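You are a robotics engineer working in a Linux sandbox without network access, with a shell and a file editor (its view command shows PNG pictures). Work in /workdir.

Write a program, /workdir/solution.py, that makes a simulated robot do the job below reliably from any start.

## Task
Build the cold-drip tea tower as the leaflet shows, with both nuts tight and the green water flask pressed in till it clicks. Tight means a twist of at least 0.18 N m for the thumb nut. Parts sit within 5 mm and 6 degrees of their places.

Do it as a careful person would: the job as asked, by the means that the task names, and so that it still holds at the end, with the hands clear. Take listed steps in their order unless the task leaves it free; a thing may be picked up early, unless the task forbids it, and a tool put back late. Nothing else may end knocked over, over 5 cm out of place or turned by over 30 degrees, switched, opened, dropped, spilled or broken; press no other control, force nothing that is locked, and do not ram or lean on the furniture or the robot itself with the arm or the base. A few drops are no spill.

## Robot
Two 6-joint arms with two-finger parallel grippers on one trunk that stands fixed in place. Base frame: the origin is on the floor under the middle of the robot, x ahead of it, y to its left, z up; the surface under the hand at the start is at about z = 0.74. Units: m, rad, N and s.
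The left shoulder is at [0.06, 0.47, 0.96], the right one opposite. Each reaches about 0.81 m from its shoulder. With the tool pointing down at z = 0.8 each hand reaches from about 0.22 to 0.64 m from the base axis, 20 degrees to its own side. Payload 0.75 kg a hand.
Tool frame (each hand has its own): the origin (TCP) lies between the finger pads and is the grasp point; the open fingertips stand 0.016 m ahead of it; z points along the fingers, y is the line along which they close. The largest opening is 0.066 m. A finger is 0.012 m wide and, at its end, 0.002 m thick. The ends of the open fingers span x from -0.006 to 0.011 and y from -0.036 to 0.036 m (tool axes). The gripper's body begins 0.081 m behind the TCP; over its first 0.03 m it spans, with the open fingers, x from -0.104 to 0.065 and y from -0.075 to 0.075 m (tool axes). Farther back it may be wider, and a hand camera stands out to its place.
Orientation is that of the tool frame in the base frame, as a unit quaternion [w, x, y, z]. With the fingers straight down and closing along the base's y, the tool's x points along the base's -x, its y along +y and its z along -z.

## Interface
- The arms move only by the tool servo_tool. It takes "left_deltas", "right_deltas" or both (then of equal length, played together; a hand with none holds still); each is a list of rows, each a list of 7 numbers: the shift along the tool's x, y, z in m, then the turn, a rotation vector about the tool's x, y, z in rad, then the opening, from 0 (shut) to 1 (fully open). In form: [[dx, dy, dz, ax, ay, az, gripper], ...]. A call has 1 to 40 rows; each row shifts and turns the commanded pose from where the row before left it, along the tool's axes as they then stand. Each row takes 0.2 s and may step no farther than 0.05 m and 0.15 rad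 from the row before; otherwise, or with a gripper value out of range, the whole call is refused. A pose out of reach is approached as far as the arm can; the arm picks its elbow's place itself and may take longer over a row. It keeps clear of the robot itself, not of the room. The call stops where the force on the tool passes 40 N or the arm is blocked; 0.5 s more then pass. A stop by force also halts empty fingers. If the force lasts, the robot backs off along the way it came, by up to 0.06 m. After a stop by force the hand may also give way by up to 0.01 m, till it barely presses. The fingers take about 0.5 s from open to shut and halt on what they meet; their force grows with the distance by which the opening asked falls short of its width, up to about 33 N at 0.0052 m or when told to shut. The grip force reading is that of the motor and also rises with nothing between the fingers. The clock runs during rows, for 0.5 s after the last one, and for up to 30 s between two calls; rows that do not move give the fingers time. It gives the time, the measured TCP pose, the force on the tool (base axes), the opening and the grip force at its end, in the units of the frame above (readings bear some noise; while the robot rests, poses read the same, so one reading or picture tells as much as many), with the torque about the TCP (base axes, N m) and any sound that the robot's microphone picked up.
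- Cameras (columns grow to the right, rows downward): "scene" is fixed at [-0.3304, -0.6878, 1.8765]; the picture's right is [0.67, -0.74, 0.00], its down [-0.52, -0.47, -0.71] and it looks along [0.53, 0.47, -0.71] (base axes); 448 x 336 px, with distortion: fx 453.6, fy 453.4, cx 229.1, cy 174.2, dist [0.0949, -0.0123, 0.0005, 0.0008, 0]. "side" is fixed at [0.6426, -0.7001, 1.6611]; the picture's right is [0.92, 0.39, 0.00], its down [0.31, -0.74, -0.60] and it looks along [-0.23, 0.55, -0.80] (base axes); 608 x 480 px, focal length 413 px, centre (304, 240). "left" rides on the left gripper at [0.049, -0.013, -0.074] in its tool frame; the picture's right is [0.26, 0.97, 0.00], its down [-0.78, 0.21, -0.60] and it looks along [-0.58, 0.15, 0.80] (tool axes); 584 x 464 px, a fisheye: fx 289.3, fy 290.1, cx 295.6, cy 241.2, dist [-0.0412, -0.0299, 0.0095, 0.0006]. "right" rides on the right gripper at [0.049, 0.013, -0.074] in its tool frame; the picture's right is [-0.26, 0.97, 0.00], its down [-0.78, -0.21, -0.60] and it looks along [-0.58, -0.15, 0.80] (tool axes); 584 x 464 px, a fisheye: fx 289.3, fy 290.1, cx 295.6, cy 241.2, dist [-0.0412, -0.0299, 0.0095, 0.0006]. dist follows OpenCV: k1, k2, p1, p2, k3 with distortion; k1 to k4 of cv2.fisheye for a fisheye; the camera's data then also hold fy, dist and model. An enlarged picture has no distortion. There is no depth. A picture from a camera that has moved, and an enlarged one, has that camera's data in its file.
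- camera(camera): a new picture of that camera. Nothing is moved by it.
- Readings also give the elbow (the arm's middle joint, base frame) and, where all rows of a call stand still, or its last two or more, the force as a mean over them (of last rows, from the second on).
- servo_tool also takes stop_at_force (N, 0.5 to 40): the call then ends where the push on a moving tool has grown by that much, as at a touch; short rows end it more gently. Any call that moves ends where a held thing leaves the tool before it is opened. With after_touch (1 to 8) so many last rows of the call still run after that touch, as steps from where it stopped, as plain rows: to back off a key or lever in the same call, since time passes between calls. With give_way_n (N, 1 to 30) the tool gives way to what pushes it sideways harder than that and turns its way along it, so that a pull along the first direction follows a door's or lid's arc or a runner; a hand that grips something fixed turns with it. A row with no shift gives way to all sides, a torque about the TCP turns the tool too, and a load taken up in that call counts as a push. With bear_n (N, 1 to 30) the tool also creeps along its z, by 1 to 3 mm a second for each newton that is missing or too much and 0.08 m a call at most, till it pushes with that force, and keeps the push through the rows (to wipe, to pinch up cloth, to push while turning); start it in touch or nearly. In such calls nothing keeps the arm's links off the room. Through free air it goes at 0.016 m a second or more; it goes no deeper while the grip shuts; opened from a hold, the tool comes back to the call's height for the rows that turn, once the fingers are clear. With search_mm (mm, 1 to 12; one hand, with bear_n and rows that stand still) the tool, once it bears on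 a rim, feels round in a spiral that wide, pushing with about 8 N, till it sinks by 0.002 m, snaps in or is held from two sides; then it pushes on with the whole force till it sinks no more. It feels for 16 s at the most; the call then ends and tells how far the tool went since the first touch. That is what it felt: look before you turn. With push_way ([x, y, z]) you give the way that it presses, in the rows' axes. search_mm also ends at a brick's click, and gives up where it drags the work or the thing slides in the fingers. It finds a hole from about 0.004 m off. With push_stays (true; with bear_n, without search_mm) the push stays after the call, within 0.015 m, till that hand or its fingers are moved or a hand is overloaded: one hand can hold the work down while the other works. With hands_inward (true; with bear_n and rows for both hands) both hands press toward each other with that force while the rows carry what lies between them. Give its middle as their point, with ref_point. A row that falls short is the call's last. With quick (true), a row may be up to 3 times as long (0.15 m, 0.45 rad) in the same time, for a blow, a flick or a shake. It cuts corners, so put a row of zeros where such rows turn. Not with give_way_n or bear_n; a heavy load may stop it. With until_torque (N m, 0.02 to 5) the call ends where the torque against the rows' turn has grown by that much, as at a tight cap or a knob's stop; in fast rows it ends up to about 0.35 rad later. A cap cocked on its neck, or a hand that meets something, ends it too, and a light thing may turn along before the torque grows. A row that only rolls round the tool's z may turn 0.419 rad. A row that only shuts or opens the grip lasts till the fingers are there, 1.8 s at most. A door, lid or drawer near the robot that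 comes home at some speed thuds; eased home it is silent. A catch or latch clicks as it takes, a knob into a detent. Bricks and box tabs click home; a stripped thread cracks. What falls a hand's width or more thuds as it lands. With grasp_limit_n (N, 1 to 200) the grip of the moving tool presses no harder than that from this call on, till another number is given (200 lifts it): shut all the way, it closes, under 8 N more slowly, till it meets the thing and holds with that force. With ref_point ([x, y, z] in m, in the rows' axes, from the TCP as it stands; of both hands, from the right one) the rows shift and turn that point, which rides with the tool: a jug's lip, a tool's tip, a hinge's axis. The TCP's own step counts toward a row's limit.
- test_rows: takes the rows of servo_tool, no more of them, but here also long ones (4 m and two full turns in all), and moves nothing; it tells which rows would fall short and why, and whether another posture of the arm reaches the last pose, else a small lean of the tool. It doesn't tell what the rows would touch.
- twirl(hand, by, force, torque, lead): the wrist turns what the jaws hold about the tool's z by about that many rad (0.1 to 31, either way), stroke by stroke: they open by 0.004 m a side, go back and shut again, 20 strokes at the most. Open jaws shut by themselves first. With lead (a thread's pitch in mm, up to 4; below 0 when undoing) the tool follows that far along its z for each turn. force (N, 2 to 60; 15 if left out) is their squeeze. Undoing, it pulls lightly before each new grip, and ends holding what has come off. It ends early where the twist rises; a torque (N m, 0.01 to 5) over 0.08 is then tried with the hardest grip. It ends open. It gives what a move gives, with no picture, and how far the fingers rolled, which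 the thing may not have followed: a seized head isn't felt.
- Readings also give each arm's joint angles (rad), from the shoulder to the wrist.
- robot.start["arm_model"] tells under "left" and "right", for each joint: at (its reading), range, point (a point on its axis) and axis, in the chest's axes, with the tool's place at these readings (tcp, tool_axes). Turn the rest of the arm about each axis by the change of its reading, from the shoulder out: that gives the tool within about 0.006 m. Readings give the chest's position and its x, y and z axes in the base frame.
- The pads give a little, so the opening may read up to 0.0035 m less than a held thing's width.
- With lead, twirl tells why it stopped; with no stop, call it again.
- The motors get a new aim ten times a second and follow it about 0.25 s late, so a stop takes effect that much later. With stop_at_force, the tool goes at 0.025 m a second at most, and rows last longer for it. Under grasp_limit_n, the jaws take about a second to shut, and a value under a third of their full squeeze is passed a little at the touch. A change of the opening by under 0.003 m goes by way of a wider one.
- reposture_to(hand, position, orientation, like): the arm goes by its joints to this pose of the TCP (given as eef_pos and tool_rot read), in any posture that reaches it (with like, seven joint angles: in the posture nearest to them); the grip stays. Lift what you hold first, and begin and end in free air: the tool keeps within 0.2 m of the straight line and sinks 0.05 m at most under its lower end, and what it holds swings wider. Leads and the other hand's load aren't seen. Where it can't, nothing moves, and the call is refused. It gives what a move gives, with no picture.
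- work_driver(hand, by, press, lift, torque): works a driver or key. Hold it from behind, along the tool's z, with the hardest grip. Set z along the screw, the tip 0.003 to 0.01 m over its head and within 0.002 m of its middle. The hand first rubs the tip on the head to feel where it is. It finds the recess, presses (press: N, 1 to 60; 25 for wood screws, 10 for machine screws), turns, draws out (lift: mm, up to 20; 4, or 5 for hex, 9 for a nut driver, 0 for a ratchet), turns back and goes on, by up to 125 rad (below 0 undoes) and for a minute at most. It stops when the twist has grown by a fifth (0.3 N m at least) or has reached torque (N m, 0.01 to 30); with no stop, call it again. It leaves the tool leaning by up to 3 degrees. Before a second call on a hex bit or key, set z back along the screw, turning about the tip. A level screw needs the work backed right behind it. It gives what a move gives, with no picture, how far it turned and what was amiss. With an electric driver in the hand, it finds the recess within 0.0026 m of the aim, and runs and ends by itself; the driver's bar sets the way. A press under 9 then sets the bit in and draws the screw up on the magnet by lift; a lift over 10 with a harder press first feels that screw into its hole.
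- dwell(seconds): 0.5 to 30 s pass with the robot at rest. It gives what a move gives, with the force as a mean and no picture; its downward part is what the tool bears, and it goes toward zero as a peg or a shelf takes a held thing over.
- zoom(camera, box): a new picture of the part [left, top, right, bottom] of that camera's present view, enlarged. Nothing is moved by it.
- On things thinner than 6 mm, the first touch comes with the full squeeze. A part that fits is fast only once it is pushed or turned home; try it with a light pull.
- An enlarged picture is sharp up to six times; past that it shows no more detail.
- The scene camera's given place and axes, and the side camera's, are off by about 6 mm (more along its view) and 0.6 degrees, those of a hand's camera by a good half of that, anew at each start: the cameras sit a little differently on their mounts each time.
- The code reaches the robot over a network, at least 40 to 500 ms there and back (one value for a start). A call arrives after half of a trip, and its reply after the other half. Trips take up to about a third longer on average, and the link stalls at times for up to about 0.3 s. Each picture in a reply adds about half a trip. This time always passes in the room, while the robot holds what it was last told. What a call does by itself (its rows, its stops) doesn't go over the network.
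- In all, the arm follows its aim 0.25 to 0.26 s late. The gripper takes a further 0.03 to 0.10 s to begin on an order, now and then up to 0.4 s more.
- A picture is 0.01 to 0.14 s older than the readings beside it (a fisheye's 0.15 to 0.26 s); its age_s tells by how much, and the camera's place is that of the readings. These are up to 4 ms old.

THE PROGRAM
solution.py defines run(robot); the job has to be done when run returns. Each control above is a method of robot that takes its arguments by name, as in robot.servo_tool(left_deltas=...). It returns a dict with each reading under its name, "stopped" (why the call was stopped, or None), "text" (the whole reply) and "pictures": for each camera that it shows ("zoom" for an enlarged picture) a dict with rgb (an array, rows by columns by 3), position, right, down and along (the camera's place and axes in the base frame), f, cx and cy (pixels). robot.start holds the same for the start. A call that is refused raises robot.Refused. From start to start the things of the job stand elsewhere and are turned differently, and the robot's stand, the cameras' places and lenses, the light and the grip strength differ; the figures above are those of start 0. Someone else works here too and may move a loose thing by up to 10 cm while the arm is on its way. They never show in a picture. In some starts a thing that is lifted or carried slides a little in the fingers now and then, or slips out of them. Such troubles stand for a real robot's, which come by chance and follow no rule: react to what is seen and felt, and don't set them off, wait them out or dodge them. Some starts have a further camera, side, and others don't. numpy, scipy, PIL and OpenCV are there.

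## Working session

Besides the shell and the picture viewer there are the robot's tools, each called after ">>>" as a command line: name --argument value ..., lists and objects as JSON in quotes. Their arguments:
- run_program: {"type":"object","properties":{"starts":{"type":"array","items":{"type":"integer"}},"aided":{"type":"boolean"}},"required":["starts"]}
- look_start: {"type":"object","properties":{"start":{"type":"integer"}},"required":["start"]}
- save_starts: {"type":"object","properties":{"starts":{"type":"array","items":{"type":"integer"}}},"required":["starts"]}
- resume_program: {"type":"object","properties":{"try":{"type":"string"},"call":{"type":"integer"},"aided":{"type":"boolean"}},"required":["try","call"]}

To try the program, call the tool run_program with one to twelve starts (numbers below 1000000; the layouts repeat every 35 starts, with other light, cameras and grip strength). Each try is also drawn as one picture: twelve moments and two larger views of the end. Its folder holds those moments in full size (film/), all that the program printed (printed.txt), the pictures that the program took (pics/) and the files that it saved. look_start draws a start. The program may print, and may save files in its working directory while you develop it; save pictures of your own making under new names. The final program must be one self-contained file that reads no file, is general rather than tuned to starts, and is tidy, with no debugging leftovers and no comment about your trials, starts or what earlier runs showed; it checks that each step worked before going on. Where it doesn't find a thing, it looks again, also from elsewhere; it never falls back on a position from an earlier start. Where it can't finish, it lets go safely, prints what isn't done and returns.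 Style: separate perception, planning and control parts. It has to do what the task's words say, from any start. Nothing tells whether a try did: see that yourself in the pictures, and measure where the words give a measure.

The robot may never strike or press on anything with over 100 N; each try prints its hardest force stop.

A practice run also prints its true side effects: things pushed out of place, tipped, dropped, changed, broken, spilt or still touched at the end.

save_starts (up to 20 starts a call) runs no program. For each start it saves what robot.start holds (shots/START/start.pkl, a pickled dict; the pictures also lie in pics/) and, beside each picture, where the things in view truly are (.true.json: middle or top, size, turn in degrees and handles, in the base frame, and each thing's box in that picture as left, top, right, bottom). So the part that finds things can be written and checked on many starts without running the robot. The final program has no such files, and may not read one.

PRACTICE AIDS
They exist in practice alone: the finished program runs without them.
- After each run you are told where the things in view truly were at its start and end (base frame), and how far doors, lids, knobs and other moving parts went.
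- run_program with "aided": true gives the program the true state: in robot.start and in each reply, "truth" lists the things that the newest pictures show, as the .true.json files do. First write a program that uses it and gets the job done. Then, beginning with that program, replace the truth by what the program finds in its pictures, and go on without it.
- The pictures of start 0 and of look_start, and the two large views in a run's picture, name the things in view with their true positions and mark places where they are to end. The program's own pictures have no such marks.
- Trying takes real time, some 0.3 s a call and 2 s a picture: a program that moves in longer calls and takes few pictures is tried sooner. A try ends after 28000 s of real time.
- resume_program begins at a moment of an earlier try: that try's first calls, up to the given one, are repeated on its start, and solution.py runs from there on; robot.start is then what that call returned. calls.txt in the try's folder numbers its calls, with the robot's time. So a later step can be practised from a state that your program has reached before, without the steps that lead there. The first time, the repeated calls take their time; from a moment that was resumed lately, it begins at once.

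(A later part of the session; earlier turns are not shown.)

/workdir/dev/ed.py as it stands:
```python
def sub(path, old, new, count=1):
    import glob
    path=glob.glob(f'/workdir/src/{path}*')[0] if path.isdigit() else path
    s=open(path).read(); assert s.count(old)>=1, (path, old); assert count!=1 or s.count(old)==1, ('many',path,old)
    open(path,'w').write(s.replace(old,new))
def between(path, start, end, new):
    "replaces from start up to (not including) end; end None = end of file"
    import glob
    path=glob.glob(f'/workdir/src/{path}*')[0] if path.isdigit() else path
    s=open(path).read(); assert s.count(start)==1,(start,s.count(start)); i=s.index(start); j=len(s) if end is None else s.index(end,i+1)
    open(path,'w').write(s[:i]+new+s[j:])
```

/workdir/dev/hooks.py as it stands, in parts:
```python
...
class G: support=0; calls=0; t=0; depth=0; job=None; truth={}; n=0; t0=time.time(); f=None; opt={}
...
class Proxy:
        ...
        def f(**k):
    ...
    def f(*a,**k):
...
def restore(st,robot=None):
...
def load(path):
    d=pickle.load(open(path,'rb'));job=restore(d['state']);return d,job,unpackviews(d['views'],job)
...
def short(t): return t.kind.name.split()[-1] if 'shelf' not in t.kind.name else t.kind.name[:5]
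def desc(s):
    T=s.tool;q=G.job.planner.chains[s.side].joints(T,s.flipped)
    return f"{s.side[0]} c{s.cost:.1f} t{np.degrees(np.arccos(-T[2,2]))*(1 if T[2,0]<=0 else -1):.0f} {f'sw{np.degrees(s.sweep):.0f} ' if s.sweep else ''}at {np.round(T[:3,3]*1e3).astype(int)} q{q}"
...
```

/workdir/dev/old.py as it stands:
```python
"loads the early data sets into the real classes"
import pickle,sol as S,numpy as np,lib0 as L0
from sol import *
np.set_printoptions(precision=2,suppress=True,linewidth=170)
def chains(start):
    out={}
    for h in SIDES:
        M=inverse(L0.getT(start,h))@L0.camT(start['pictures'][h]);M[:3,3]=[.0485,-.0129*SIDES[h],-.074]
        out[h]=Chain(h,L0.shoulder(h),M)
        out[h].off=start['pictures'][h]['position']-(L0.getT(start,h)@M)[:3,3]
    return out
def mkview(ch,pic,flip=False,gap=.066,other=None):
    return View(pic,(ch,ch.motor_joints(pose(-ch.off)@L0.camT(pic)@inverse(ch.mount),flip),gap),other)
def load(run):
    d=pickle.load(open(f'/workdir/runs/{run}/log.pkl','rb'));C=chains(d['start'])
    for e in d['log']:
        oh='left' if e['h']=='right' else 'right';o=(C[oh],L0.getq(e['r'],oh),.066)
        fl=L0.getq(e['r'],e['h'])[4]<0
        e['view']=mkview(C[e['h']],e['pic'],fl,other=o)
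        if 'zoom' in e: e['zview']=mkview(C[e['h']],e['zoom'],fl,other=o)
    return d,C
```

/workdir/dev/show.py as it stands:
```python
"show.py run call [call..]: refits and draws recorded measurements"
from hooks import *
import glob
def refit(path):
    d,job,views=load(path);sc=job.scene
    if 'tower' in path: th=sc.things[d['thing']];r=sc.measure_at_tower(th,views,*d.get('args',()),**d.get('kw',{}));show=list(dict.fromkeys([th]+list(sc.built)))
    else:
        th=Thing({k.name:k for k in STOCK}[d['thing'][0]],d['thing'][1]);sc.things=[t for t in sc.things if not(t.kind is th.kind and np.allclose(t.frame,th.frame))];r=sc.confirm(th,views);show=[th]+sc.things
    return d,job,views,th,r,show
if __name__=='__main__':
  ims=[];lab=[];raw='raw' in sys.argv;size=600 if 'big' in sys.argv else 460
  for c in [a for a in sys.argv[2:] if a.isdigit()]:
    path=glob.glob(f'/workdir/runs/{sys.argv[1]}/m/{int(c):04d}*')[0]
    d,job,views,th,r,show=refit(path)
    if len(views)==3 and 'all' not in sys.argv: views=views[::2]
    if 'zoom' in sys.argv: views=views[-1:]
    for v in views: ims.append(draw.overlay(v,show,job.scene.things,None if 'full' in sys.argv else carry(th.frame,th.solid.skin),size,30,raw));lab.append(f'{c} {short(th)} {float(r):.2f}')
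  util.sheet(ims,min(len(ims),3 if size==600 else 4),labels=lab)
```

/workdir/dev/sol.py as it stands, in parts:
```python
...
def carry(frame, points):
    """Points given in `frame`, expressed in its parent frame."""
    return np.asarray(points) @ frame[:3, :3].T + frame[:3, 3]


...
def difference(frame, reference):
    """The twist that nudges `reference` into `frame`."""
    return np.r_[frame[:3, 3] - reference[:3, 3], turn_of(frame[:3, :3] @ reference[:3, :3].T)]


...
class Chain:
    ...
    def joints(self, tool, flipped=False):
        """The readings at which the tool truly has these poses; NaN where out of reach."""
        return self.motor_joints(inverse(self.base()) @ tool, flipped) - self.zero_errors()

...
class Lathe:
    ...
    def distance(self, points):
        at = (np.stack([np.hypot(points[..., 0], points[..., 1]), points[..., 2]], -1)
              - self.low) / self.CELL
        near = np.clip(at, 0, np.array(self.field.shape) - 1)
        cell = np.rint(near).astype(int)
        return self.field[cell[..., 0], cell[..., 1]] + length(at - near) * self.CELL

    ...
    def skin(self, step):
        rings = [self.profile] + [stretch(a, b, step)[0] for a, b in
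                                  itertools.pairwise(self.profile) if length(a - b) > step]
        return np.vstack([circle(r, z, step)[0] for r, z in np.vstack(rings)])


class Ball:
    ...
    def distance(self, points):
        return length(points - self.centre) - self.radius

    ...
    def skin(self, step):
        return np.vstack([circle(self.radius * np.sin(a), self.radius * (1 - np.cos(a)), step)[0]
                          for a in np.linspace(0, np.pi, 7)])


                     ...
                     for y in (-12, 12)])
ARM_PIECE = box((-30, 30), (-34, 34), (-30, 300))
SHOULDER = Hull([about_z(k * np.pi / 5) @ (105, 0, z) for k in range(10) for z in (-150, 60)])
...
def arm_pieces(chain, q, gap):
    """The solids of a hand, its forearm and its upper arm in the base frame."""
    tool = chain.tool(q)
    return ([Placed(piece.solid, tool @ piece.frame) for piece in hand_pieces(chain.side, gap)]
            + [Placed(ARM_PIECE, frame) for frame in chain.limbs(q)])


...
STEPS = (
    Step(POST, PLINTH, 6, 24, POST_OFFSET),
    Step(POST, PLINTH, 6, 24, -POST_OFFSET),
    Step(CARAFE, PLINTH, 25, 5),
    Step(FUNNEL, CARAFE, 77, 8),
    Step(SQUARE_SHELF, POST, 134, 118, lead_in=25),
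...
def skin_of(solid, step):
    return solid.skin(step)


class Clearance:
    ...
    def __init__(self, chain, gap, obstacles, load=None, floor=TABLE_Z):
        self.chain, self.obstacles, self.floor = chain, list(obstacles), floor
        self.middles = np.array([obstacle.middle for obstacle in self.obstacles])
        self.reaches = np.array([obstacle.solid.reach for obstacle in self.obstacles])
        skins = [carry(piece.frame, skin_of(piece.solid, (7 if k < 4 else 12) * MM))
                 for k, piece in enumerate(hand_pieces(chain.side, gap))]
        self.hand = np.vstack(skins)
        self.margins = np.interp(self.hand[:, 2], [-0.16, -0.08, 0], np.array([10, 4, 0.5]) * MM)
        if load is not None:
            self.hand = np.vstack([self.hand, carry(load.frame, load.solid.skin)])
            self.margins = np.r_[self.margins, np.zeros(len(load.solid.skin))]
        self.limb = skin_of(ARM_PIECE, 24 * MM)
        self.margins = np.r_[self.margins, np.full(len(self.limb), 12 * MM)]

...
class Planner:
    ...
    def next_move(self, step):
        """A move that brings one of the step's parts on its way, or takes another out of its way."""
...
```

```bash
cd /workdir; cat > /tmp/t.py <<'E'
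from hooks import *
import glob
def rooms(job,ch,q,gap):
    return [(k,short(t),round(float(t.distance(s).min())*1e3,1),(s[t.distance(s).argmin()]*1e3).round()) for k,p in enumerate(arm_pieces(ch,q,gap)) for s in [carry(p.frame,p.solid.skin(.003))] for t in job.scene.built if t.distance(s).min()<.012]
ck=max(c for c in (int(f.split('/')[-1][:-4]) for f in glob.glob('runs/029_start112/ck/*')) if c<=426)
job=restore(pickle.load(open(f'runs/029_start112/ck/{ck}.pkl','rb')));m=job.planner.next_move(STEPS[5]);ch=job.hands.arms['left'].chain
G.job=job;print(desc(m.put));print(rooms(job,ch,ch.joints(m.put.tool,m.put.flipped),.066))
print([(short(t),t.middle*1e3) for t in job.scene.built])
for c in (448,455,604):
    d,job,V=load(f'runs/029_start112/m/{c:04d}_tower_chamber.pkl');a=job.hands.arms['left']
    print(c,difference(a.tool,m.put.tool)*1e3,rooms(job,*a.state))
E
./q /tmp/t.py; ./q dev/show.py 029_start112 455 raw all
```

```text
l c2.3 t70 at [ 522 -141  942] q[-0.8  1.   0.7 -1.1  0.3  1.2]
[(0, 'post', 3.5, array([537., -73., 944.])), (2, 'post', 3.3, array([536., -71., 937.])), (4, 'post', 3.0, array([515., -70., 988.])), (5, 'post', 4.1, array([515., -69., 999.]))]
[('plinth', array([ 524.9, -148.1,  755.2])), ('post', array([ 524.9, -216.1,  884.7])), ('post', array([525. , -80.1, 884.7])), ('carafe', array([ 524.9, -148.1,  807.7])), ('funnel', array([ 524.9, -148.1,  852.2])), ('squar', array([ 524.9, -148.1,  886.2]))]
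448 [ 2.6  2.1 37.5 10.6  3.7 -2.1] [(0, 'post', 0.2, array([533., -73., 982.])), (2, 'post', 0.1, array([533., -72., 978.])), (4, 'post', 9.7, array([ 521.,  -67., 1026.]))]
455 [  1.3  -6.3  23.6  -0.3 -11.2  -0.7] [(0, 'post', -3.1, array([530., -76., 969.])), (2, 'post', -3.3, array([530., -76., 971.])), (4, 'post', 2.0, array([517., -71., 999.])), (5, 'post', 4.6, array([ 523.,  -73., 1024.]))]
604 [ -1.1 -11.3  21.   28.1   0.3  30.1] [(0, 'post', -2.1, array([526., -81., 969.])), (2, 'post', -2.4, array([525., -82., 965.])), (4, 'post', 2.2, array([510., -79., 999.])), (5, 'post', 3.6, array([ 516.,  -81., 1024.]))]
```

View /tmp/a.png

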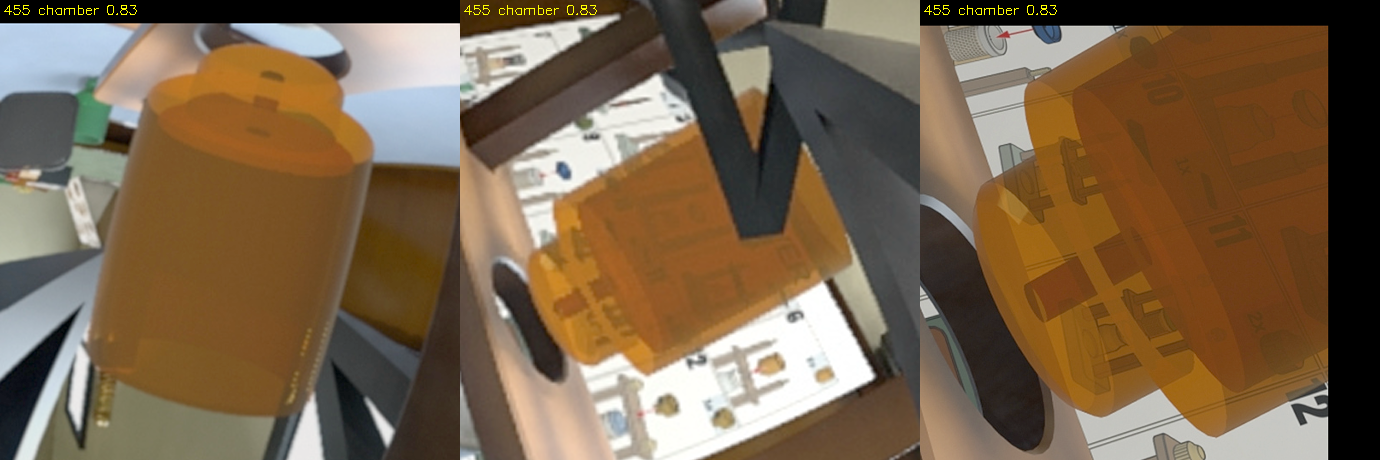

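```bash
cd /workdir; cat > /tmp/e.py <<'E'
from ed import *
sub('20','''ARM_PIECE = ''','''THROAT = box((-20, 20), (-30, 30), (-80, -55))  # between the fingers' roots
ARM_PIECE = ''')
sub('50','''        self.hand = np.vstack(skins)
''','''        self.hand = np.vstack([*skins, skin_of(THROAT, 12 * MM)])
''')
E
./q /tmp/e.py; ./p -c "import hooks"; (./q dev/offline.py 0 2 5 7 8 10 | cut -c1-430)& ./q dev/offline.py 1 4 14 17 | cut -c1-900; wait
```

```text
0 11s shel:[t helf r 0.8 t35>0.8 t35[ 69 -32]][r 1.4 t40>0.3 t40]
2 33s post:[s post l 0.8 t0>0.6 t0[33 -5]][r 0.9 t10>0.6 t100F] post:[s post l 1.1 t20>0.9 t20[45 16]][r 1.1 t20>0.4 t-70] cara:[r 2.4 t60>0.9 t60] funn:[s nnel l 0.3 t0>0.4 t0[32 -1]][r 0.8 t50>0.8 t50]
5 28s post:[s post l 0.7 t0>0.8 t0[49  8]][r 1.0 t20>0.2 t-70] funn:[l 0.9 t60F>1.9 t60] shel:[s helf r 0.7 t10>0.6 t10[30  3]][l 1.2 t55>0.4 t55]
7 43s post:[s post l 0.8 t10>0.7 t10[30 11]][r 0.7 t10>0.4 t-80] post:[s post l 1.1 t20>0.9 t20[41  9]][r 0.9 t20>0.3 t-70] cara:[s rafe l 0.2 t20>0.2 t20[32 -1]][r 0.2 t-60>0.6 t-60] funn:[s nnel l 0.3 t0>0.4 t0[31  0]][r 0.3 t0>1.1 t0] cham:[s mber l 0.1 t0>0.1 t0[31  0]][r 0.1 t10>0.6 t10]
8 11s shel:[r 2.0 t50>0.6 t50]
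10 13s post:[s post l 0.5 t0>0.6 t0[29 18]][l 0.5 t0>0.6 t90F]
1 12s shel:[r 1.4 t50>0.9 t50]
4 87s post:[s nnel l 0.5 t10>0.5 t10[47 48]][s post l 0.8 t10>0.7 t10[39 14]][r 0.9 t20>0.3 t-70] post:[s post l 1.3 t30>1.0 t30[40 11]][r 0.9 t20>0.5 t-70] cara:[s rafe l 0.2 t20>0.2 t20[36 -4]][r 0.2 t-60>0.8 t-60] funn:[s nnel l 0.3 t0>0.3 t0[36  4]][r 0.9 t50>0.8 t50] cham:[s mber l 0.2 t10>0.1 t10[36  4]][r 0.4 t-60>0.5 t-60] shel:[s helf r 0.8 t20>0.8 t20[38 -2]][r 1.2 t50>0.8 t50]
14 30s post:[l 1.4 t-20>1.4 t70] shel:[s helf r 1.1 t40>1.6 t40[43 20]][l 1.2 t55>0.6 t55] spre:[s ader r 0.5 t20>0.6 t20[37  8]][l 0.7 t50>0.5 t50] shel:[s helf r 0.8 t10>0.6 t10[ 45 -15]][l 1.6 t50>1.1 t50] drip:[s pper r 0.1 t-40>0.4 t-40[35  4]][l 0.5 t50>0.8 t50] lid:[s  lid r 0.2 t10>0.3 t10[36  4]][l 0.6 t60F>0.4 t60]
17 16s drip:[s pper l 0.3 t0>0.1 t0[32  1]][l 0.6 t60F>0.7 t60]
```

```bash
cd /workdir; rm -rf /tmp/slot*; ./p -c "import topple"
```

```text
(no output)
```

>>> run_program --starts '[108,122,142,147,155,159,140,149,150,152]' --aided true

```text
start 108: the program ran to its end; ended at 2086 s after 1548 calls; force stops 0; side effects: none; picture: runs/031_start108/film.png
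truly, at the start (base frame, m): tower post middle [0.454, 0.045, 0.751], turned -92.0 degrees; tower post middle [0.418, 0.111, 0.751], turned -85.0 degrees; square-holed shelf middle [0.593, -0.257, 0.746], turned 4.0 degrees; round-holed shelf middle [0.55, -0.344, 0.746], turned 3.0 degrees; glass carafe middle [0.657, 0.18, 0.782], turned -51.0 degrees; china funnel middle [0.535, 0.195, 0.75], turned -84.0 degrees; leaf chamber middle [0.587, 0.303, 0.777], turned 26.0 degrees; tall sieve middle [0.446, 0.277, 0.769], turned -1.0 degrees; rolled tea ball middle [0.371, -0.11, 0.754], turned -156.0 degrees; drip spreader middle [0.405, -0.303, 0.748], turned -50.0 degrees; brass dripper middle [0.37, -0.562, 0.76], turned -71.0 degrees; walnut lid middle [0.374, -0.461, 0.753], turned 127.0 degrees; thumb nut middle [0.425, -0.022, 0.753], turned -157.0 degrees; thumb nut middle [0.319, -0.089, 0.753], turned -20.0 degrees; green water flask middle [0.51, -0.488, 0.784], turned -9.0 degrees; tiny dish middle [0.36, -0.175, 0.746], turned -90.0 degrees
truly, at the end (base frame, m): tower post middle [0.53, -0.168, 0.885], turned -91.0 degrees; tower post middle [0.53, -0.032, 0.885], turned 178.0 degrees; square-holed shelf middle [0.53, -0.1, 0.886], turned 90.0 degrees; round-holed shelf middle [0.531, -0.1, 1.004], turned 90.0 degrees; glass carafe middle [0.531, -0.1, 0.808], turned 100.0 degrees; china funnel middle [0.531, -0.1, 0.852], turned -93.0 degrees; leaf chamber middle [0.53, -0.1, 0.915], turned 84.0 degrees; tall sieve middle [0.53, -0.1, 0.933], turned 7.0 degrees; rolled tea ball middle [0.53, -0.101, 0.922], turned 101.0 degrees; drip spreader middle [0.53, -0.1, 0.965], turned 37.0 degrees; brass dripper middle [0.525, -0.101, 1.012], turned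 -90.0 degrees; walnut lid middle [0.53, -0.101, 1.114], turned -106.0 degrees; thumb nut middle [0.53, -0.167, 1.023], turned 153.0 degrees; thumb nut middle [0.53, -0.032, 1.023], turned -137.0 degrees; green water flask middle [0.53, -0.101, 1.063], turned 62.0 degrees
Setback: the china funnel was upset on purpose
Setback: the china funnel isn't where it was left
Setback: the leaf chamber was upset on purpose
The tower is built.

start 122: the program ran to its end; ended at 2210 s after 1598 calls; force stops 0; side effects: none; picture: runs/031_start122/film.png
truly, at the start (base frame, m): tower post middle [0.488, 0.151, 0.751], turned -93.0 degrees; tower post middle [0.516, 0.2, 0.751], turned -91.0 degrees; square-holed shelf middle [0.539, -0.155, 0.746], turned 0.0 degrees; round-holed shelf middle [0.618, -0.259, 0.746], turned -11.0 degrees; glass carafe middle [0.641, 0.271, 0.782], turned -30.0 degrees; china funnel middle [0.62, 0.372, 0.75], turned 150.0 degrees; leaf chamber middle [0.449, 0.468, 0.777], turned 70.0 degrees; tall sieve middle [0.387, 0.306, 0.769], turned -153.0 degrees; rolled tea ball middle [0.361, -0.321, 0.754], turned 127.0 degrees; drip spreader middle [0.553, -0.468, 0.748], turned 159.0 degrees; brass dripper middle [0.404, 0.029, 0.76], turned 89.0 degrees; walnut lid middle [0.44, -0.245, 0.753], turned 119.0 degrees; thumb nut middle [0.304, -0.225, 0.753], turned 109.0 degrees; thumb nut middle [0.309, 0.222, 0.753], turned -159.0 degrees; green water flask middle [0.665, -0.07, 0.784], turned 66.0 degrees; tiny dish middle [0.36, -0.075, 0.746], turned -90.0 degrees
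truly, at the end (base frame, m): tower post middle [0.53, -0.068, 0.884], turned 179.0 degrees; tower post middle [0.53, 0.068, 0.885], turned -92.0 degrees; square-holed shelf middle [0.53, 0.0, 0.886], turned 90.0 degrees; round-holed shelf middle [0.53, 0.0, 1.004], turned 91.0 degrees; glass carafe middle [0.53, -0.001, 0.808], turned 25.0 degrees; china funnel middle [0.53, -0.001, 0.852], turned -139.0 degrees; leaf chamber middle [0.53, 0.0, 0.915], turned 159.0 degrees; tall sieve middle [0.53, 0.0, 0.933], turned -49.0 degrees; rolled tea ball middle [0.529, -0.005, 0.921], turned 11.0 degrees; drip spreader middle [0.531, 0.0, 0.965], turned 97.0 degrees; brass dripper middle [0.524, -0.001, 1.012], turned -89.0 degrees; walnut lid middle [0.529, -0.001, 1.114], turned 2.0 degrees; thumb nut middle [0.53, -0.068, 1.023], turned -178.0 degrees; thumb nut middle [0.53, 0.067, 1.023], turned -60.0 degrees; green water flask middle [0.53, -0.001, 1.063], turned 62.0 degrees
Setback: the glass carafe was upset on purpose
Setback: the walnut lid was upset on purpose
Setback: the walnut lid isn't where it was left
The tower is built.

start 142: the program ran to its end; ended at 2278 s after 1603 calls; force stops 0; side effects: none; picture: runs/031_start142/film.png
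truly, at the start (base frame, m): tower post middle [0.53, 0.051, 0.751], turned -87.0 degrees; tower post middle [0.439, 0.104, 0.751], turned -88.0 degrees; square-holed shelf middle [0.528, -0.249, 0.746], turned 5.0 degrees; round-holed shelf middle [0.658, -0.366, 0.746], turned 157.0 degrees; glass carafe middle [0.329, 0.249, 0.782], turned 18.0 degrees; china funnel middle [0.505, 0.191, 0.75], turned -160.0 degrees; leaf chamber middle [0.574, 0.284, 0.777], turned 35.0 degrees; tall sieve middle [0.425, 0.337, 0.769], turned -123.0 degrees; rolled tea ball middle [0.319, -0.132, 0.752], turned 44.0 degrees; drip spreader middle [0.404, -0.026, 0.748], turned 115.0 degrees; brass dripper middle [0.347, -0.299, 0.76], turned -95.0 degrees; walnut lid middle [0.704, -0.165, 0.753], turned -108.0 degrees; thumb nut middle [0.422, 0.213, 0.753], turned -36.0 degrees; thumb nut middle [0.299, 0.046, 0.753], turned 132.0 degrees; green water flask middle [0.604, -0.569, 0.784], turned -62.0 degrees; tiny dish middle [0.36, -0.175, 0.746], turned -90.0 degrees
truly, at the end (base frame, m): tower post middle [0.53, -0.032, 0.885], turned -92.0 degrees; tower post middle [0.53, -0.168, 0.885], turned -91.0 degrees; square-holed shelf middle [0.53, -0.1, 0.886], turned 90.0 degrees; round-holed shelf middle [0.529, -0.1, 1.004], turned -90.0 degrees; glass carafe middle [0.53, -0.1, 0.808], turned 140.0 degrees; china funnel middle [0.53, -0.099, 0.852], turned 41.0 degrees; leaf chamber middle [0.53, -0.1, 0.915], turned 80.0 degrees; tall sieve middle [0.53, -0.1, 0.933], turned -94.0 degrees; rolled tea ball middle [0.528, -0.1, 0.92], turned 104.0 degrees; drip spreader middle [0.53, -0.099, 0.965], turned 131.0 degrees; brass dripper middle [0.523, -0.1, 1.012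], turned -89.0 degrees; walnut lid middle [0.529, -0.101, 1.114], turned -128.0 degrees; thumb nut middle [0.53, -0.032, 1.023], turned 2.0 degrees; thumb nut middle [0.53, -0.167, 1.023], turned 13.0 degrees; green water flask middle [0.529, -0.1, 1.063], turned 39.0 degrees
Setback: the green water flask was upset on purpose
Setback: the walnut lid was upset on purpose
Setback: the walnut lid isn't where it was left
The tower is built.

start 147: the program ran to its end; ended at 3661 s after 2107 calls; force stops 0; side effects: none; picture: runs/031_start147/film.png
truly, at the start (base frame, m): tower post middle [0.511, -0.004, 0.751], turned -95.0 degrees; tower post middle [0.496, 0.058, 0.751], turned -93.0 degrees; square-holed shelf middle [0.553, -0.295, 0.746], turned -3.0 degrees; round-holed shelf middle [0.593, -0.387, 0.746], turned -2.0 degrees; glass carafe middle [0.593, 0.2, 0.782], turned 146.0 degrees; china funnel middle [0.474, 0.229, 0.75], turned -73.0 degrees; leaf chamber middle [0.527, 0.331, 0.777], turned 1.0 degrees; tall sieve middle [0.369, 0.138, 0.769], turned 10.0 degrees; rolled tea ball middle [0.295, -0.21, 0.754], turned -20.0 degrees; drip spreader middle [0.364, -0.1, 0.748], turned 112.0 degrees; brass dripper middle [0.649, -0.509, 0.76], turned -90.0 degrees; walnut lid middle [0.323, -0.45, 0.753], turned 17.0 degrees; thumb nut middle [0.491, 0.109, 0.753], turned -164.0 degrees; thumb nut middle [0.412, -0.352, 0.753], turned 72.0 degrees; green water flask middle [0.547, -0.605, 0.784], turned 170.0 degrees; tiny dish middle [0.36, -0.225, 0.746], turned -90.0 degrees
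truly, at the end (base frame, m): tower post middle [0.53, -0.082, 0.885], turned -92.0 degrees; tower post middle [0.53, -0.218, 0.885], turned -1.0 degrees; square-holed shelf middle [0.53, -0.15, 0.886], turned 90.0 degrees; round-holed shelf middle [0.53, -0.15, 1.004], turned 90.0 degrees; glass carafe middle [0.531, -0.15, 0.808], turned 52.0 degrees; china funnel middle [0.53, -0.15, 0.852], turned -115.0 degrees; leaf chamber middle [0.529, -0.15, 0.915], turned 82.0 degrees; tall sieve middle [0.528, -0.15, 0.933], turned -48.0 degrees; rolled tea ball middle [0.523, -0.153, 0.921], turned 107.0 degrees; drip spreader middle [0.528, -0.149, 0.965], turned -81.0 degrees; brass dripper middle [0.524, -0.151, 1.012], turned -90.0 degrees; walnut lid middle [0.323, -0.45, 0.753], turned 17.0 degrees; thumb nut middle [0.53, -0.082, 1.023], turned -141.0 degrees; thumb nut middle [0.53, -0.218, 1.023], turned -174.0 degrees; green water flask middle [0.503, -0.595, 0.773], turned -168.0 degrees
Setback: the glass carafe was upset on purpose
Setback: the right arm has no free path
Setback: the right arm has no free path
Setback: the right arm has no free path
Setback: the right arm has no free path
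Setback: the leaf chamber slipped out of the fingers
Setback: the drip spreader was upset on purpose
Setback: the drip spreader isn't where it was left
Setback: the brass dripper was upset on purpose
Setback: the brass dripper slipped out of the fingers
Setback: the brass dripper isn't where it was left
Setback: the green water flask slipped out of the fingers
Setback: the green water flask is no longer where it was
Setback: the green water flask is no longer where it was
Setback: the green water flask is no longer where it was
Setback: the green water flask is no longer where it was
Setback: the green water flask is no longer where it was
Setback: the green water flask is no longer where it was
Setback: the green water flask is no longer where it was
Giving up: too many setbacks
Not done: green water flask, walnut lid

start 155: the program ran to its end; ended at 2429 s after 1619 calls; force stops 0; side effects: none; picture: runs/031_start155/film.png
truly, at the start (base frame, m): tower post middle [0.514, 0.024, 0.751], turned -91.0 degrees; tower post middle [0.452, 0.108, 0.751], turned -95.0 degrees; square-holed shelf middle [0.444, -0.279, 0.746], turned -7.0 degrees; round-holed shelf middle [0.665, -0.275, 0.746], turned -165.0 degrees; glass carafe middle [0.6, 0.201, 0.782], turned -130.0 degrees; china funnel middle [0.404, 0.219, 0.75], turned 4.0 degrees; leaf chamber middle [0.607, 0.29, 0.777], turned 100.0 degrees; tall sieve middle [0.316, 0.3, 0.769], turned -2.0 degrees; rolled tea ball middle [0.296, -0.203, 0.754], turned -115.0 degrees; drip spreader middle [0.434, -0.417, 0.748], turned 9.0 degrees; brass dripper middle [0.482, -0.524, 0.76], turned -35.0 degrees; walnut lid middle [0.724, -0.435, 0.753], turned 77.0 degrees; thumb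 nut middle [0.31, 0.045, 0.753], turned 66.0 degrees; thumb nut middle [0.657, -0.042, 0.753], turned 47.0 degrees; green water flask middle [0.568, -0.475, 0.784], turned 97.0 degrees; tiny dish middle [0.36, -0.175, 0.746], turned -90.0 degrees
truly, at the end (base frame, m): tower post middle [0.53, -0.167, 0.885], turned -90.0 degrees; tower post middle [0.528, -0.031, 0.885], turned 179.0 degrees; square-holed shelf middle [0.529, -0.099, 0.886], turned 91.0 degrees; round-holed shelf middle [0.528, -0.099, 1.004], turned -88.0 degrees; glass carafe middle [0.529, -0.099, 0.808], turned 74.0 degrees; china funnel middle [0.529, -0.099, 0.852], turned -144.0 degrees; leaf chamber middle [0.529, -0.1, 0.915], turned 99.0 degrees; tall sieve middle [0.529, -0.099, 0.933], turned 57.0 degrees; rolled tea ball middle [0.529, -0.099, 0.922], turned 56.0 degrees; drip spreader middle [0.529, -0.099, 0.965], turned 47.0 degrees; brass dripper middle [0.522, -0.099, 1.012], turned -89.0 degrees; walnut lid middle [0.528, -0.1, 1.114], turned 143.0 degrees; thumb nut middle [0.53, -0.167, 1.023], turned 55.0 degrees; thumb nut middle [0.528, -0.031, 1.023], turned 75.0 degrees; green water flask middle [0.528, -0.099, 1.063], turned -148.0 degrees
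Setback: the thumb nut slipped out of the fingers
Setback: the glass carafe slipped out of the fingers
Setback: the drip spreader was upset on purpose
Setback: the drip spreader isn't where it was left
Setback: the thumb nut was upset on purpose
The tower is built.

start 159: the program ran to its end; ended at 2079 s after 1411 calls; force stops 0; side effects: none; picture: runs/031_start159/film.png
truly, at the start (base frame, m): tower post middle [0.492, 0.048, 0.751], turned -95.0 degrees; tower post middle [0.495, 0.1, 0.751], turned -90.0 degrees; square-holed shelf middle [0.496, -0.276, 0.746], turned -2.0 degrees; round-holed shelf middle [0.709, -0.387, 0.746], turned 36.0 degrees; glass carafe middle [0.59, 0.208, 0.782], turned -110.0 degrees; china funnel middle [0.337, 0.334, 0.75], turned 45.0 degrees; leaf chamber middle [0.491, 0.248, 0.777], turned -163.0 degrees; tall sieve middle [0.436, 0.166, 0.769], turned -166.0 degrees; rolled tea ball middle [0.375, -0.014, 0.754], turned -118.0 degrees; drip spreader middle [0.317, -0.246, 0.748], turned 179.0 degrees; brass dripper middle [0.46, -0.465, 0.76], turned 78.0 degrees; walnut lid middle [0.56, -0.42, 0.753], turned -103.0 degrees; thumb nut middle [0.34, 0.151, 0.753], turned -172.0 degrees; thumb nut middle [0.371, -0.11, 0.753], turned -53.0 degrees; green water flask middle [0.707, -0.525, 0.784], turned 10.0 degrees; tiny dish middle [0.36, -0.175, 0.746], turned -90.0 degrees
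truly, at the end (base frame, m): tower post middle [0.531, -0.182, 0.885], turned -16.0 degrees; tower post middle [0.567, -0.051, 0.885], turned 165.0 degrees; square-holed shelf middle [0.549, -0.116, 0.886], turned 75.0 degrees; round-holed shelf middle [0.548, -0.116, 1.004], turned 75.0 degrees; glass carafe middle [0.549, -0.115, 0.808], turned 57.0 degrees; china funnel middle [0.549, -0.115, 0.852], turned -164.0 degrees; leaf chamber middle [0.55, -0.116, 0.914], turned -136.0 degrees; tall sieve middle [0.551, -0.116, 0.933], turned -159.0 degrees; drip spreader middle [0.551, -0.116, 0.964], turned -108.0 degrees; brass dripper middle [0.46, -0.465, 0.76], turned 78.0 degrees; walnut lid middle [0.56, -0.42, 0.753], turned -103.0 degrees; thumb nut middle [0.34, 0.151, 0.753], turned -172.0 degrees; thumb nut middle [0.531, -0.182, 1.023], turned 160.0 degrees; green water flask middle [0.707, -0.525, 0.784], turned 10.0 degrees
Setback: the leaf chamber was upset on purpose
Setback: the nut doesn't get tight
Setback: the fingers keep slipping off the nut
Setback: the thumb nut doesn't sit right
Setback: the thumb nut doesn't sit right
Setback: the thumb nut doesn't sit right
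Setback: the thumb nut doesn't sit right
Setback: the thumb nut doesn't sit right
Setback: the thumb nut doesn't sit right
Giving up: too many setbacks
Not done: thumb nut, thumb nut, brass dripper, green water flask, walnut lid

start 140: the program ran to its end; ended at 2513 s after 1595 calls; force stops 0; side effects: none; picture: runs/031_start140/film.png
truly, at the start (base frame, m): tower post middle [0.521, 0.109, 0.751], turned -90.0 degrees; tower post middle [0.399, 0.163, 0.751], turned -87.0 degrees; square-holed shelf middle [0.556, -0.213, 0.746], turned -6.0 degrees; round-holed shelf middle [0.748, -0.348, 0.746], turned 88.0 degrees; glass carafe middle [0.557, 0.242, 0.782], turned -56.0 degrees; china funnel middle [0.59, 0.393, 0.75], turned 40.0 degrees; leaf chamber middle [0.358, 0.388, 0.777], turned -94.0 degrees; tall sieve middle [0.38, 0.256, 0.769], turned 75.0 degrees; rolled tea ball middle [0.283, -0.01, 0.754], turned 6.0 degrees; drip spreader middle [0.288, -0.205, 0.748], turned 169.0 degrees; brass dripper middle [0.512, -0.36, 0.76], turned 42.0 degrees; walnut lid middle [0.366, -0.301, 0.753], turned -100.0 degrees; thumb nut middle [0.277, 0.11, 0.753], turned 85.0 degrees; thumb nut middle [0.35, 0.03, 0.753], turned -177.0 degrees; green water flask middle [0.423, -0.45, 0.784], turned 112.0 degrees; marble plinth middle [0.48, -0.05, 0.755], turned -90.0 degrees
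truly, at the end (base frame, m): tower post middle [0.48, 0.018, 0.885], turned 178.0 degrees; tower post middle [0.48, -0.118, 0.885], turned 179.0 degrees; square-holed shelf middle [0.48, -0.05, 0.886], turned 90.0 degrees; round-holed shelf middle [0.479, -0.05, 1.004], turned 90.0 degrees; glass carafe middle [0.48, -0.051, 0.808], turned -98.0 degrees; china funnel middle [0.479, -0.051, 0.852], turned 99.0 degrees; leaf chamber middle [0.481, -0.051, 0.915], turned 30.0 degrees; tall sieve middle [0.482, -0.051, 0.933], turned -173.0 degrees; drip spreader middle [0.482, -0.052, 0.965], turned -51.0 degrees; brass dripper middle [0.474, -0.051, 1.012], turned -90.0 degrees; walnut lid middle [0.366, -0.301, 0.753], turned -100.0 degrees; thumb nut middle [0.48, 0.018, 1.023], turned 131.0 degrees; thumb nut middle [0.48, -0.118, 1.023], turned 107.0 degrees; green water flask middle [0.474, -0.507, 0.773], turned 86.0 degrees
Setback: the fingers missed the sieve
Setback: the drip spreader is no longer where it was
Setback: the round-holed shelf isn't where it was left
Setback: the green water flask slipped out of the fingers
Setback: the green water flask is no longer where it was
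Setback: the green water flask is no longer where it was
Giving up: the green water flask is nowhere to be seen
Not done: green water flask, walnut lid

start 149: the program ran to its end; ended at 2448 s after 1576 calls; force stops 0; side effects: none; picture: runs/031_start149/film.png
truly, at the start (base frame, m): tower post middle [0.442, 0.193, 0.751], turned -90.0 degrees; tower post middle [0.437, 0.252, 0.751], turned -89.0 degrees; square-holed shelf middle [0.49, -0.141, 0.746], turned 2.0 degrees; round-holed shelf middle [0.508, -0.24, 0.746], turned 13.0 degrees; glass carafe middle [0.284, 0.507, 0.782], turned 118.0 degrees; china funnel middle [0.361, 0.366, 0.75], turned -96.0 degrees; leaf chamber middle [0.458, 0.324, 0.777], turned 132.0 degrees; tall sieve middle [0.398, 0.542, 0.769], turned -66.0 degrees; rolled tea ball middle [0.288, 0.123, 0.754], turned 142.0 degrees; drip spreader middle [0.285, -0.294, 0.748], turned 148.0 degrees; brass dripper middle [0.261, -0.175, 0.76], turned 20.0 degrees; walnut lid middle [0.505, -0.353, 0.753], turned 9.0 degrees; thumb nut middle [0.316, -0.095, 0.753], turned 118.0 degrees; thumb nut middle [0.284, 0.305, 0.753], turned 152.0 degrees; green water flask middle [0.668, -0.217, 0.784], turned -56.0 degrees; marble plinth middle [0.48, 0.05, 0.755], turned -90.0 degrees
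truly, at the end (base frame, m): tower post middle [0.48, -0.018, 0.885], turned 179.0 degrees; tower post middle [0.48, 0.118, 0.885], turned -92.0 degrees; square-holed shelf middle [0.48, 0.05, 0.886], turned 90.0 degrees; round-holed shelf middle [0.48, 0.051, 1.004], turned 90.0 degrees; glass carafe middle [0.48, 0.049, 0.808], turned -26.0 degrees; china funnel middle [0.479, 0.05, 0.852], turned 171.0 degrees; leaf chamber middle [0.479, 0.05, 0.915], turned 62.0 degrees; tall sieve middle [0.479, 0.049, 0.933], turned 162.0 degrees; rolled tea ball middle [0.478, 0.05, 0.922], turned -69.0 degrees; drip spreader middle [0.478, 0.049, 0.965], turned 58.0 degrees; brass dripper middle [0.474, 0.051, 1.012], turned -90.0 degrees; walnut lid middle [0.479, 0.05, 1.114], turned 45.0 degrees; thumb nut middle [0.48, -0.018, 1.023], turned 6.0 degrees; thumb nut middle [0.48, 0.118, 1.023], turned -125.0 degrees; green water flask middle [0.48, 0.051, 1.063], turned 2.0 degrees
Setback: the china funnel is no longer where it was
Setback: the thumb nut was upset on purpose
Setback: the brass dripper was upset on purpose
Setback: the brass dripper isn't where it was left
Setback: the brass dripper isn't where it was left
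Setback: the brass dripper isn't where it was left
The tower is built.

start 150: the program ran to its end; ended at 1965 s after 1492 calls; force stops 0; side effects: none; picture: runs/031_start150/film.png
truly, at the start (base frame, m): tower post middle [0.513, 0.16, 0.751], turned -90.0 degrees; tower post middle [0.493, 0.21, 0.751], turned -87.0 degrees; square-holed shelf middle [0.509, -0.153, 0.746], turned -7.0 degrees; round-holed shelf middle [0.539, -0.243, 0.746], turned 4.0 degrees; glass carafe middle [0.588, 0.306, 0.782], turned 56.0 degrees; china funnel middle [0.393, 0.38, 0.75], turned 127.0 degrees; leaf chamber middle [0.467, 0.282, 0.777], turned 57.0 degrees; tall sieve middle [0.506, 0.495, 0.769], turned 111.0 degrees; rolled tea ball middle [0.32, -0.242, 0.754], turned 30.0 degrees; drip spreader middle [0.397, -0.322, 0.748], turned 70.0 degrees; brass dripper middle [0.376, 0.083, 0.76], turned -14.0 degrees; walnut lid middle [0.353, -0.433, 0.753], turned 24.0 degrees; thumb nut middle [0.31, -0.006, 0.753], turned 61.0 degrees; thumb nut middle [0.315, 0.287, 0.753], turned -68.0 degrees; green water flask middle [0.554, -0.33, 0.784], turned -74.0 degrees; tiny dish middle [0.36, -0.075, 0.746], turned -90.0 degrees
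truly, at the end (base frame, m): tower post middle [0.53, -0.068, 0.884], turned 179.0 degrees; tower post middle [0.53, 0.068, 0.885], turned -92.0 degrees; square-holed shelf middle [0.53, 0.0, 0.886], turned 90.0 degrees; round-holed shelf middle [0.53, 0.0, 1.004], turned 91.0 degrees; glass carafe middle [0.531, 0.0, 0.808], turned 13.0 degrees; china funnel middle [0.531, -0.001, 0.852], turned 14.0 degrees; leaf chamber middle [0.531, 0.0, 0.915], turned 8.0 degrees; tall sieve middle [0.531, 0.0, 0.933], turned 17.0 degrees; rolled tea ball middle [0.532, 0.0, 0.922], turned -26.0 degrees; drip spreader middle [0.53, 0.0, 0.965], turned 62.0 degrees; brass dripper middle [0.524, 0.0, 1.012], turned -90.0 degrees; walnut lid middle [0.529, 0.0, 1.114], turned 1.0 degrees; thumb nut middle [0.53, -0.067, 1.023], turned -37.0 degrees; thumb nut middle [0.53, 0.068, 1.023], turned 76.0 degrees; green water flask middle [0.53, 0.0, 1.063], turned 16.0 degrees
Setback: the china funnel was upset on purpose
Setback: the china funnel isn't where it was left
Setback: the fingers missed the sieve
The tower is built.

start 152: the program ran to its end; ended at 1990 s after 1506 calls; force stops 0; side effects: none; picture: runs/031_start152/film.png
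truly, at the start (base frame, m): tower post middle [0.441, 0.09, 0.751], turned -92.0 degrees; tower post middle [0.442, 0.152, 0.751], turned -92.0 degrees; square-holed shelf middle [0.441, -0.219, 0.746], turned -8.0 degrees; round-holed shelf middle [0.666, -0.319, 0.746], turned -2.0 degrees; glass carafe middle [0.575, 0.23, 0.782], turned 151.0 degrees; china funnel middle [0.524, 0.36, 0.75], turned -11.0 degrees; leaf chamber middle [0.314, 0.234, 0.777], turned -116.0 degrees; tall sieve middle [0.35, 0.368, 0.769], turned -74.0 degrees; rolled tea ball middle [0.608, -0.119, 0.754], turned 166.0 degrees; drip spreader middle [0.287, -0.245, 0.748], turned -104.0 degrees; brass dripper middle [0.383, -0.429, 0.76], turned 11.0 degrees; walnut lid middle [0.519, -0.446, 0.753], turned 31.0 degrees; thumb nut middle [0.38, 0.026, 0.753], turned 85.0 degrees; thumb nut middle [0.305, 0.019, 0.753], turned -164.0 degrees; green water flask middle [0.66, -0.428, 0.784], turned -151.0 degrees; tiny dish middle [0.31, -0.125, 0.746], turned -90.0 degrees
truly, at the end (base frame, m): tower post middle [0.48, 0.018, 0.885], turned 178.0 degrees; tower post middle [0.48, -0.118, 0.885], turned 179.0 degrees; square-holed shelf middle [0.48, -0.05, 0.886], turned 90.0 degrees; round-holed shelf middle [0.479, -0.05, 1.004], turned 90.0 degrees; glass carafe middle [0.479, -0.05, 0.808], turned 110.0 degrees; china funnel middle [0.48, -0.05, 0.852], turned 73.0 degrees; leaf chamber middle [0.48, -0.05, 0.915], turned 27.0 degrees; tall sieve middle [0.48, -0.05, 0.933], turned -166.0 degrees; rolled tea ball middle [0.479, -0.05, 0.922], turned 103.0 degrees; drip spreader middle [0.479, -0.051, 0.965], turned 35.0 degrees; brass dripper middle [0.473, -0.051,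 1.012], turned -90.0 degrees; walnut lid middle [0.478, -0.051, 1.114], turned 146.0 degrees; thumb nut middle [0.48, 0.018, 1.023], turned 6.0 degrees; thumb nut middle [0.48, -0.118, 1.023], turned 115.0 degrees; green water flask middle [0.479, -0.051, 1.063], turned -84.0 degrees
Setback: the china funnel was upset on purpose
Setback: the china funnel isn't where it was left
Setback: the drip spreader is no longer where it was
Setback: the green water flask was upset on purpose
The tower is built.
```

```bash
cd /workdir; ls; wc -l src/*; cat solution.py
```

```text
dev
lg
p
pics
q
runs
shots
solution.py
src
start0
   231 src/10_geometry.py
   260 src/15_shapes.py
   164 src/20_parts.py
   249 src/30_camera.py
   286 src/35_edges.py
   222 src/40_scene.py
   561 src/50_plan.py
   264 src/60_control.py
   163 src/65_hands.py
   404 src/70_job.py
  2804 total
import sys; sys.path.insert(0,'/workdir/dev')
import hooks, topple
def run(robot): hooks.run(robot,body=topple.body)
```

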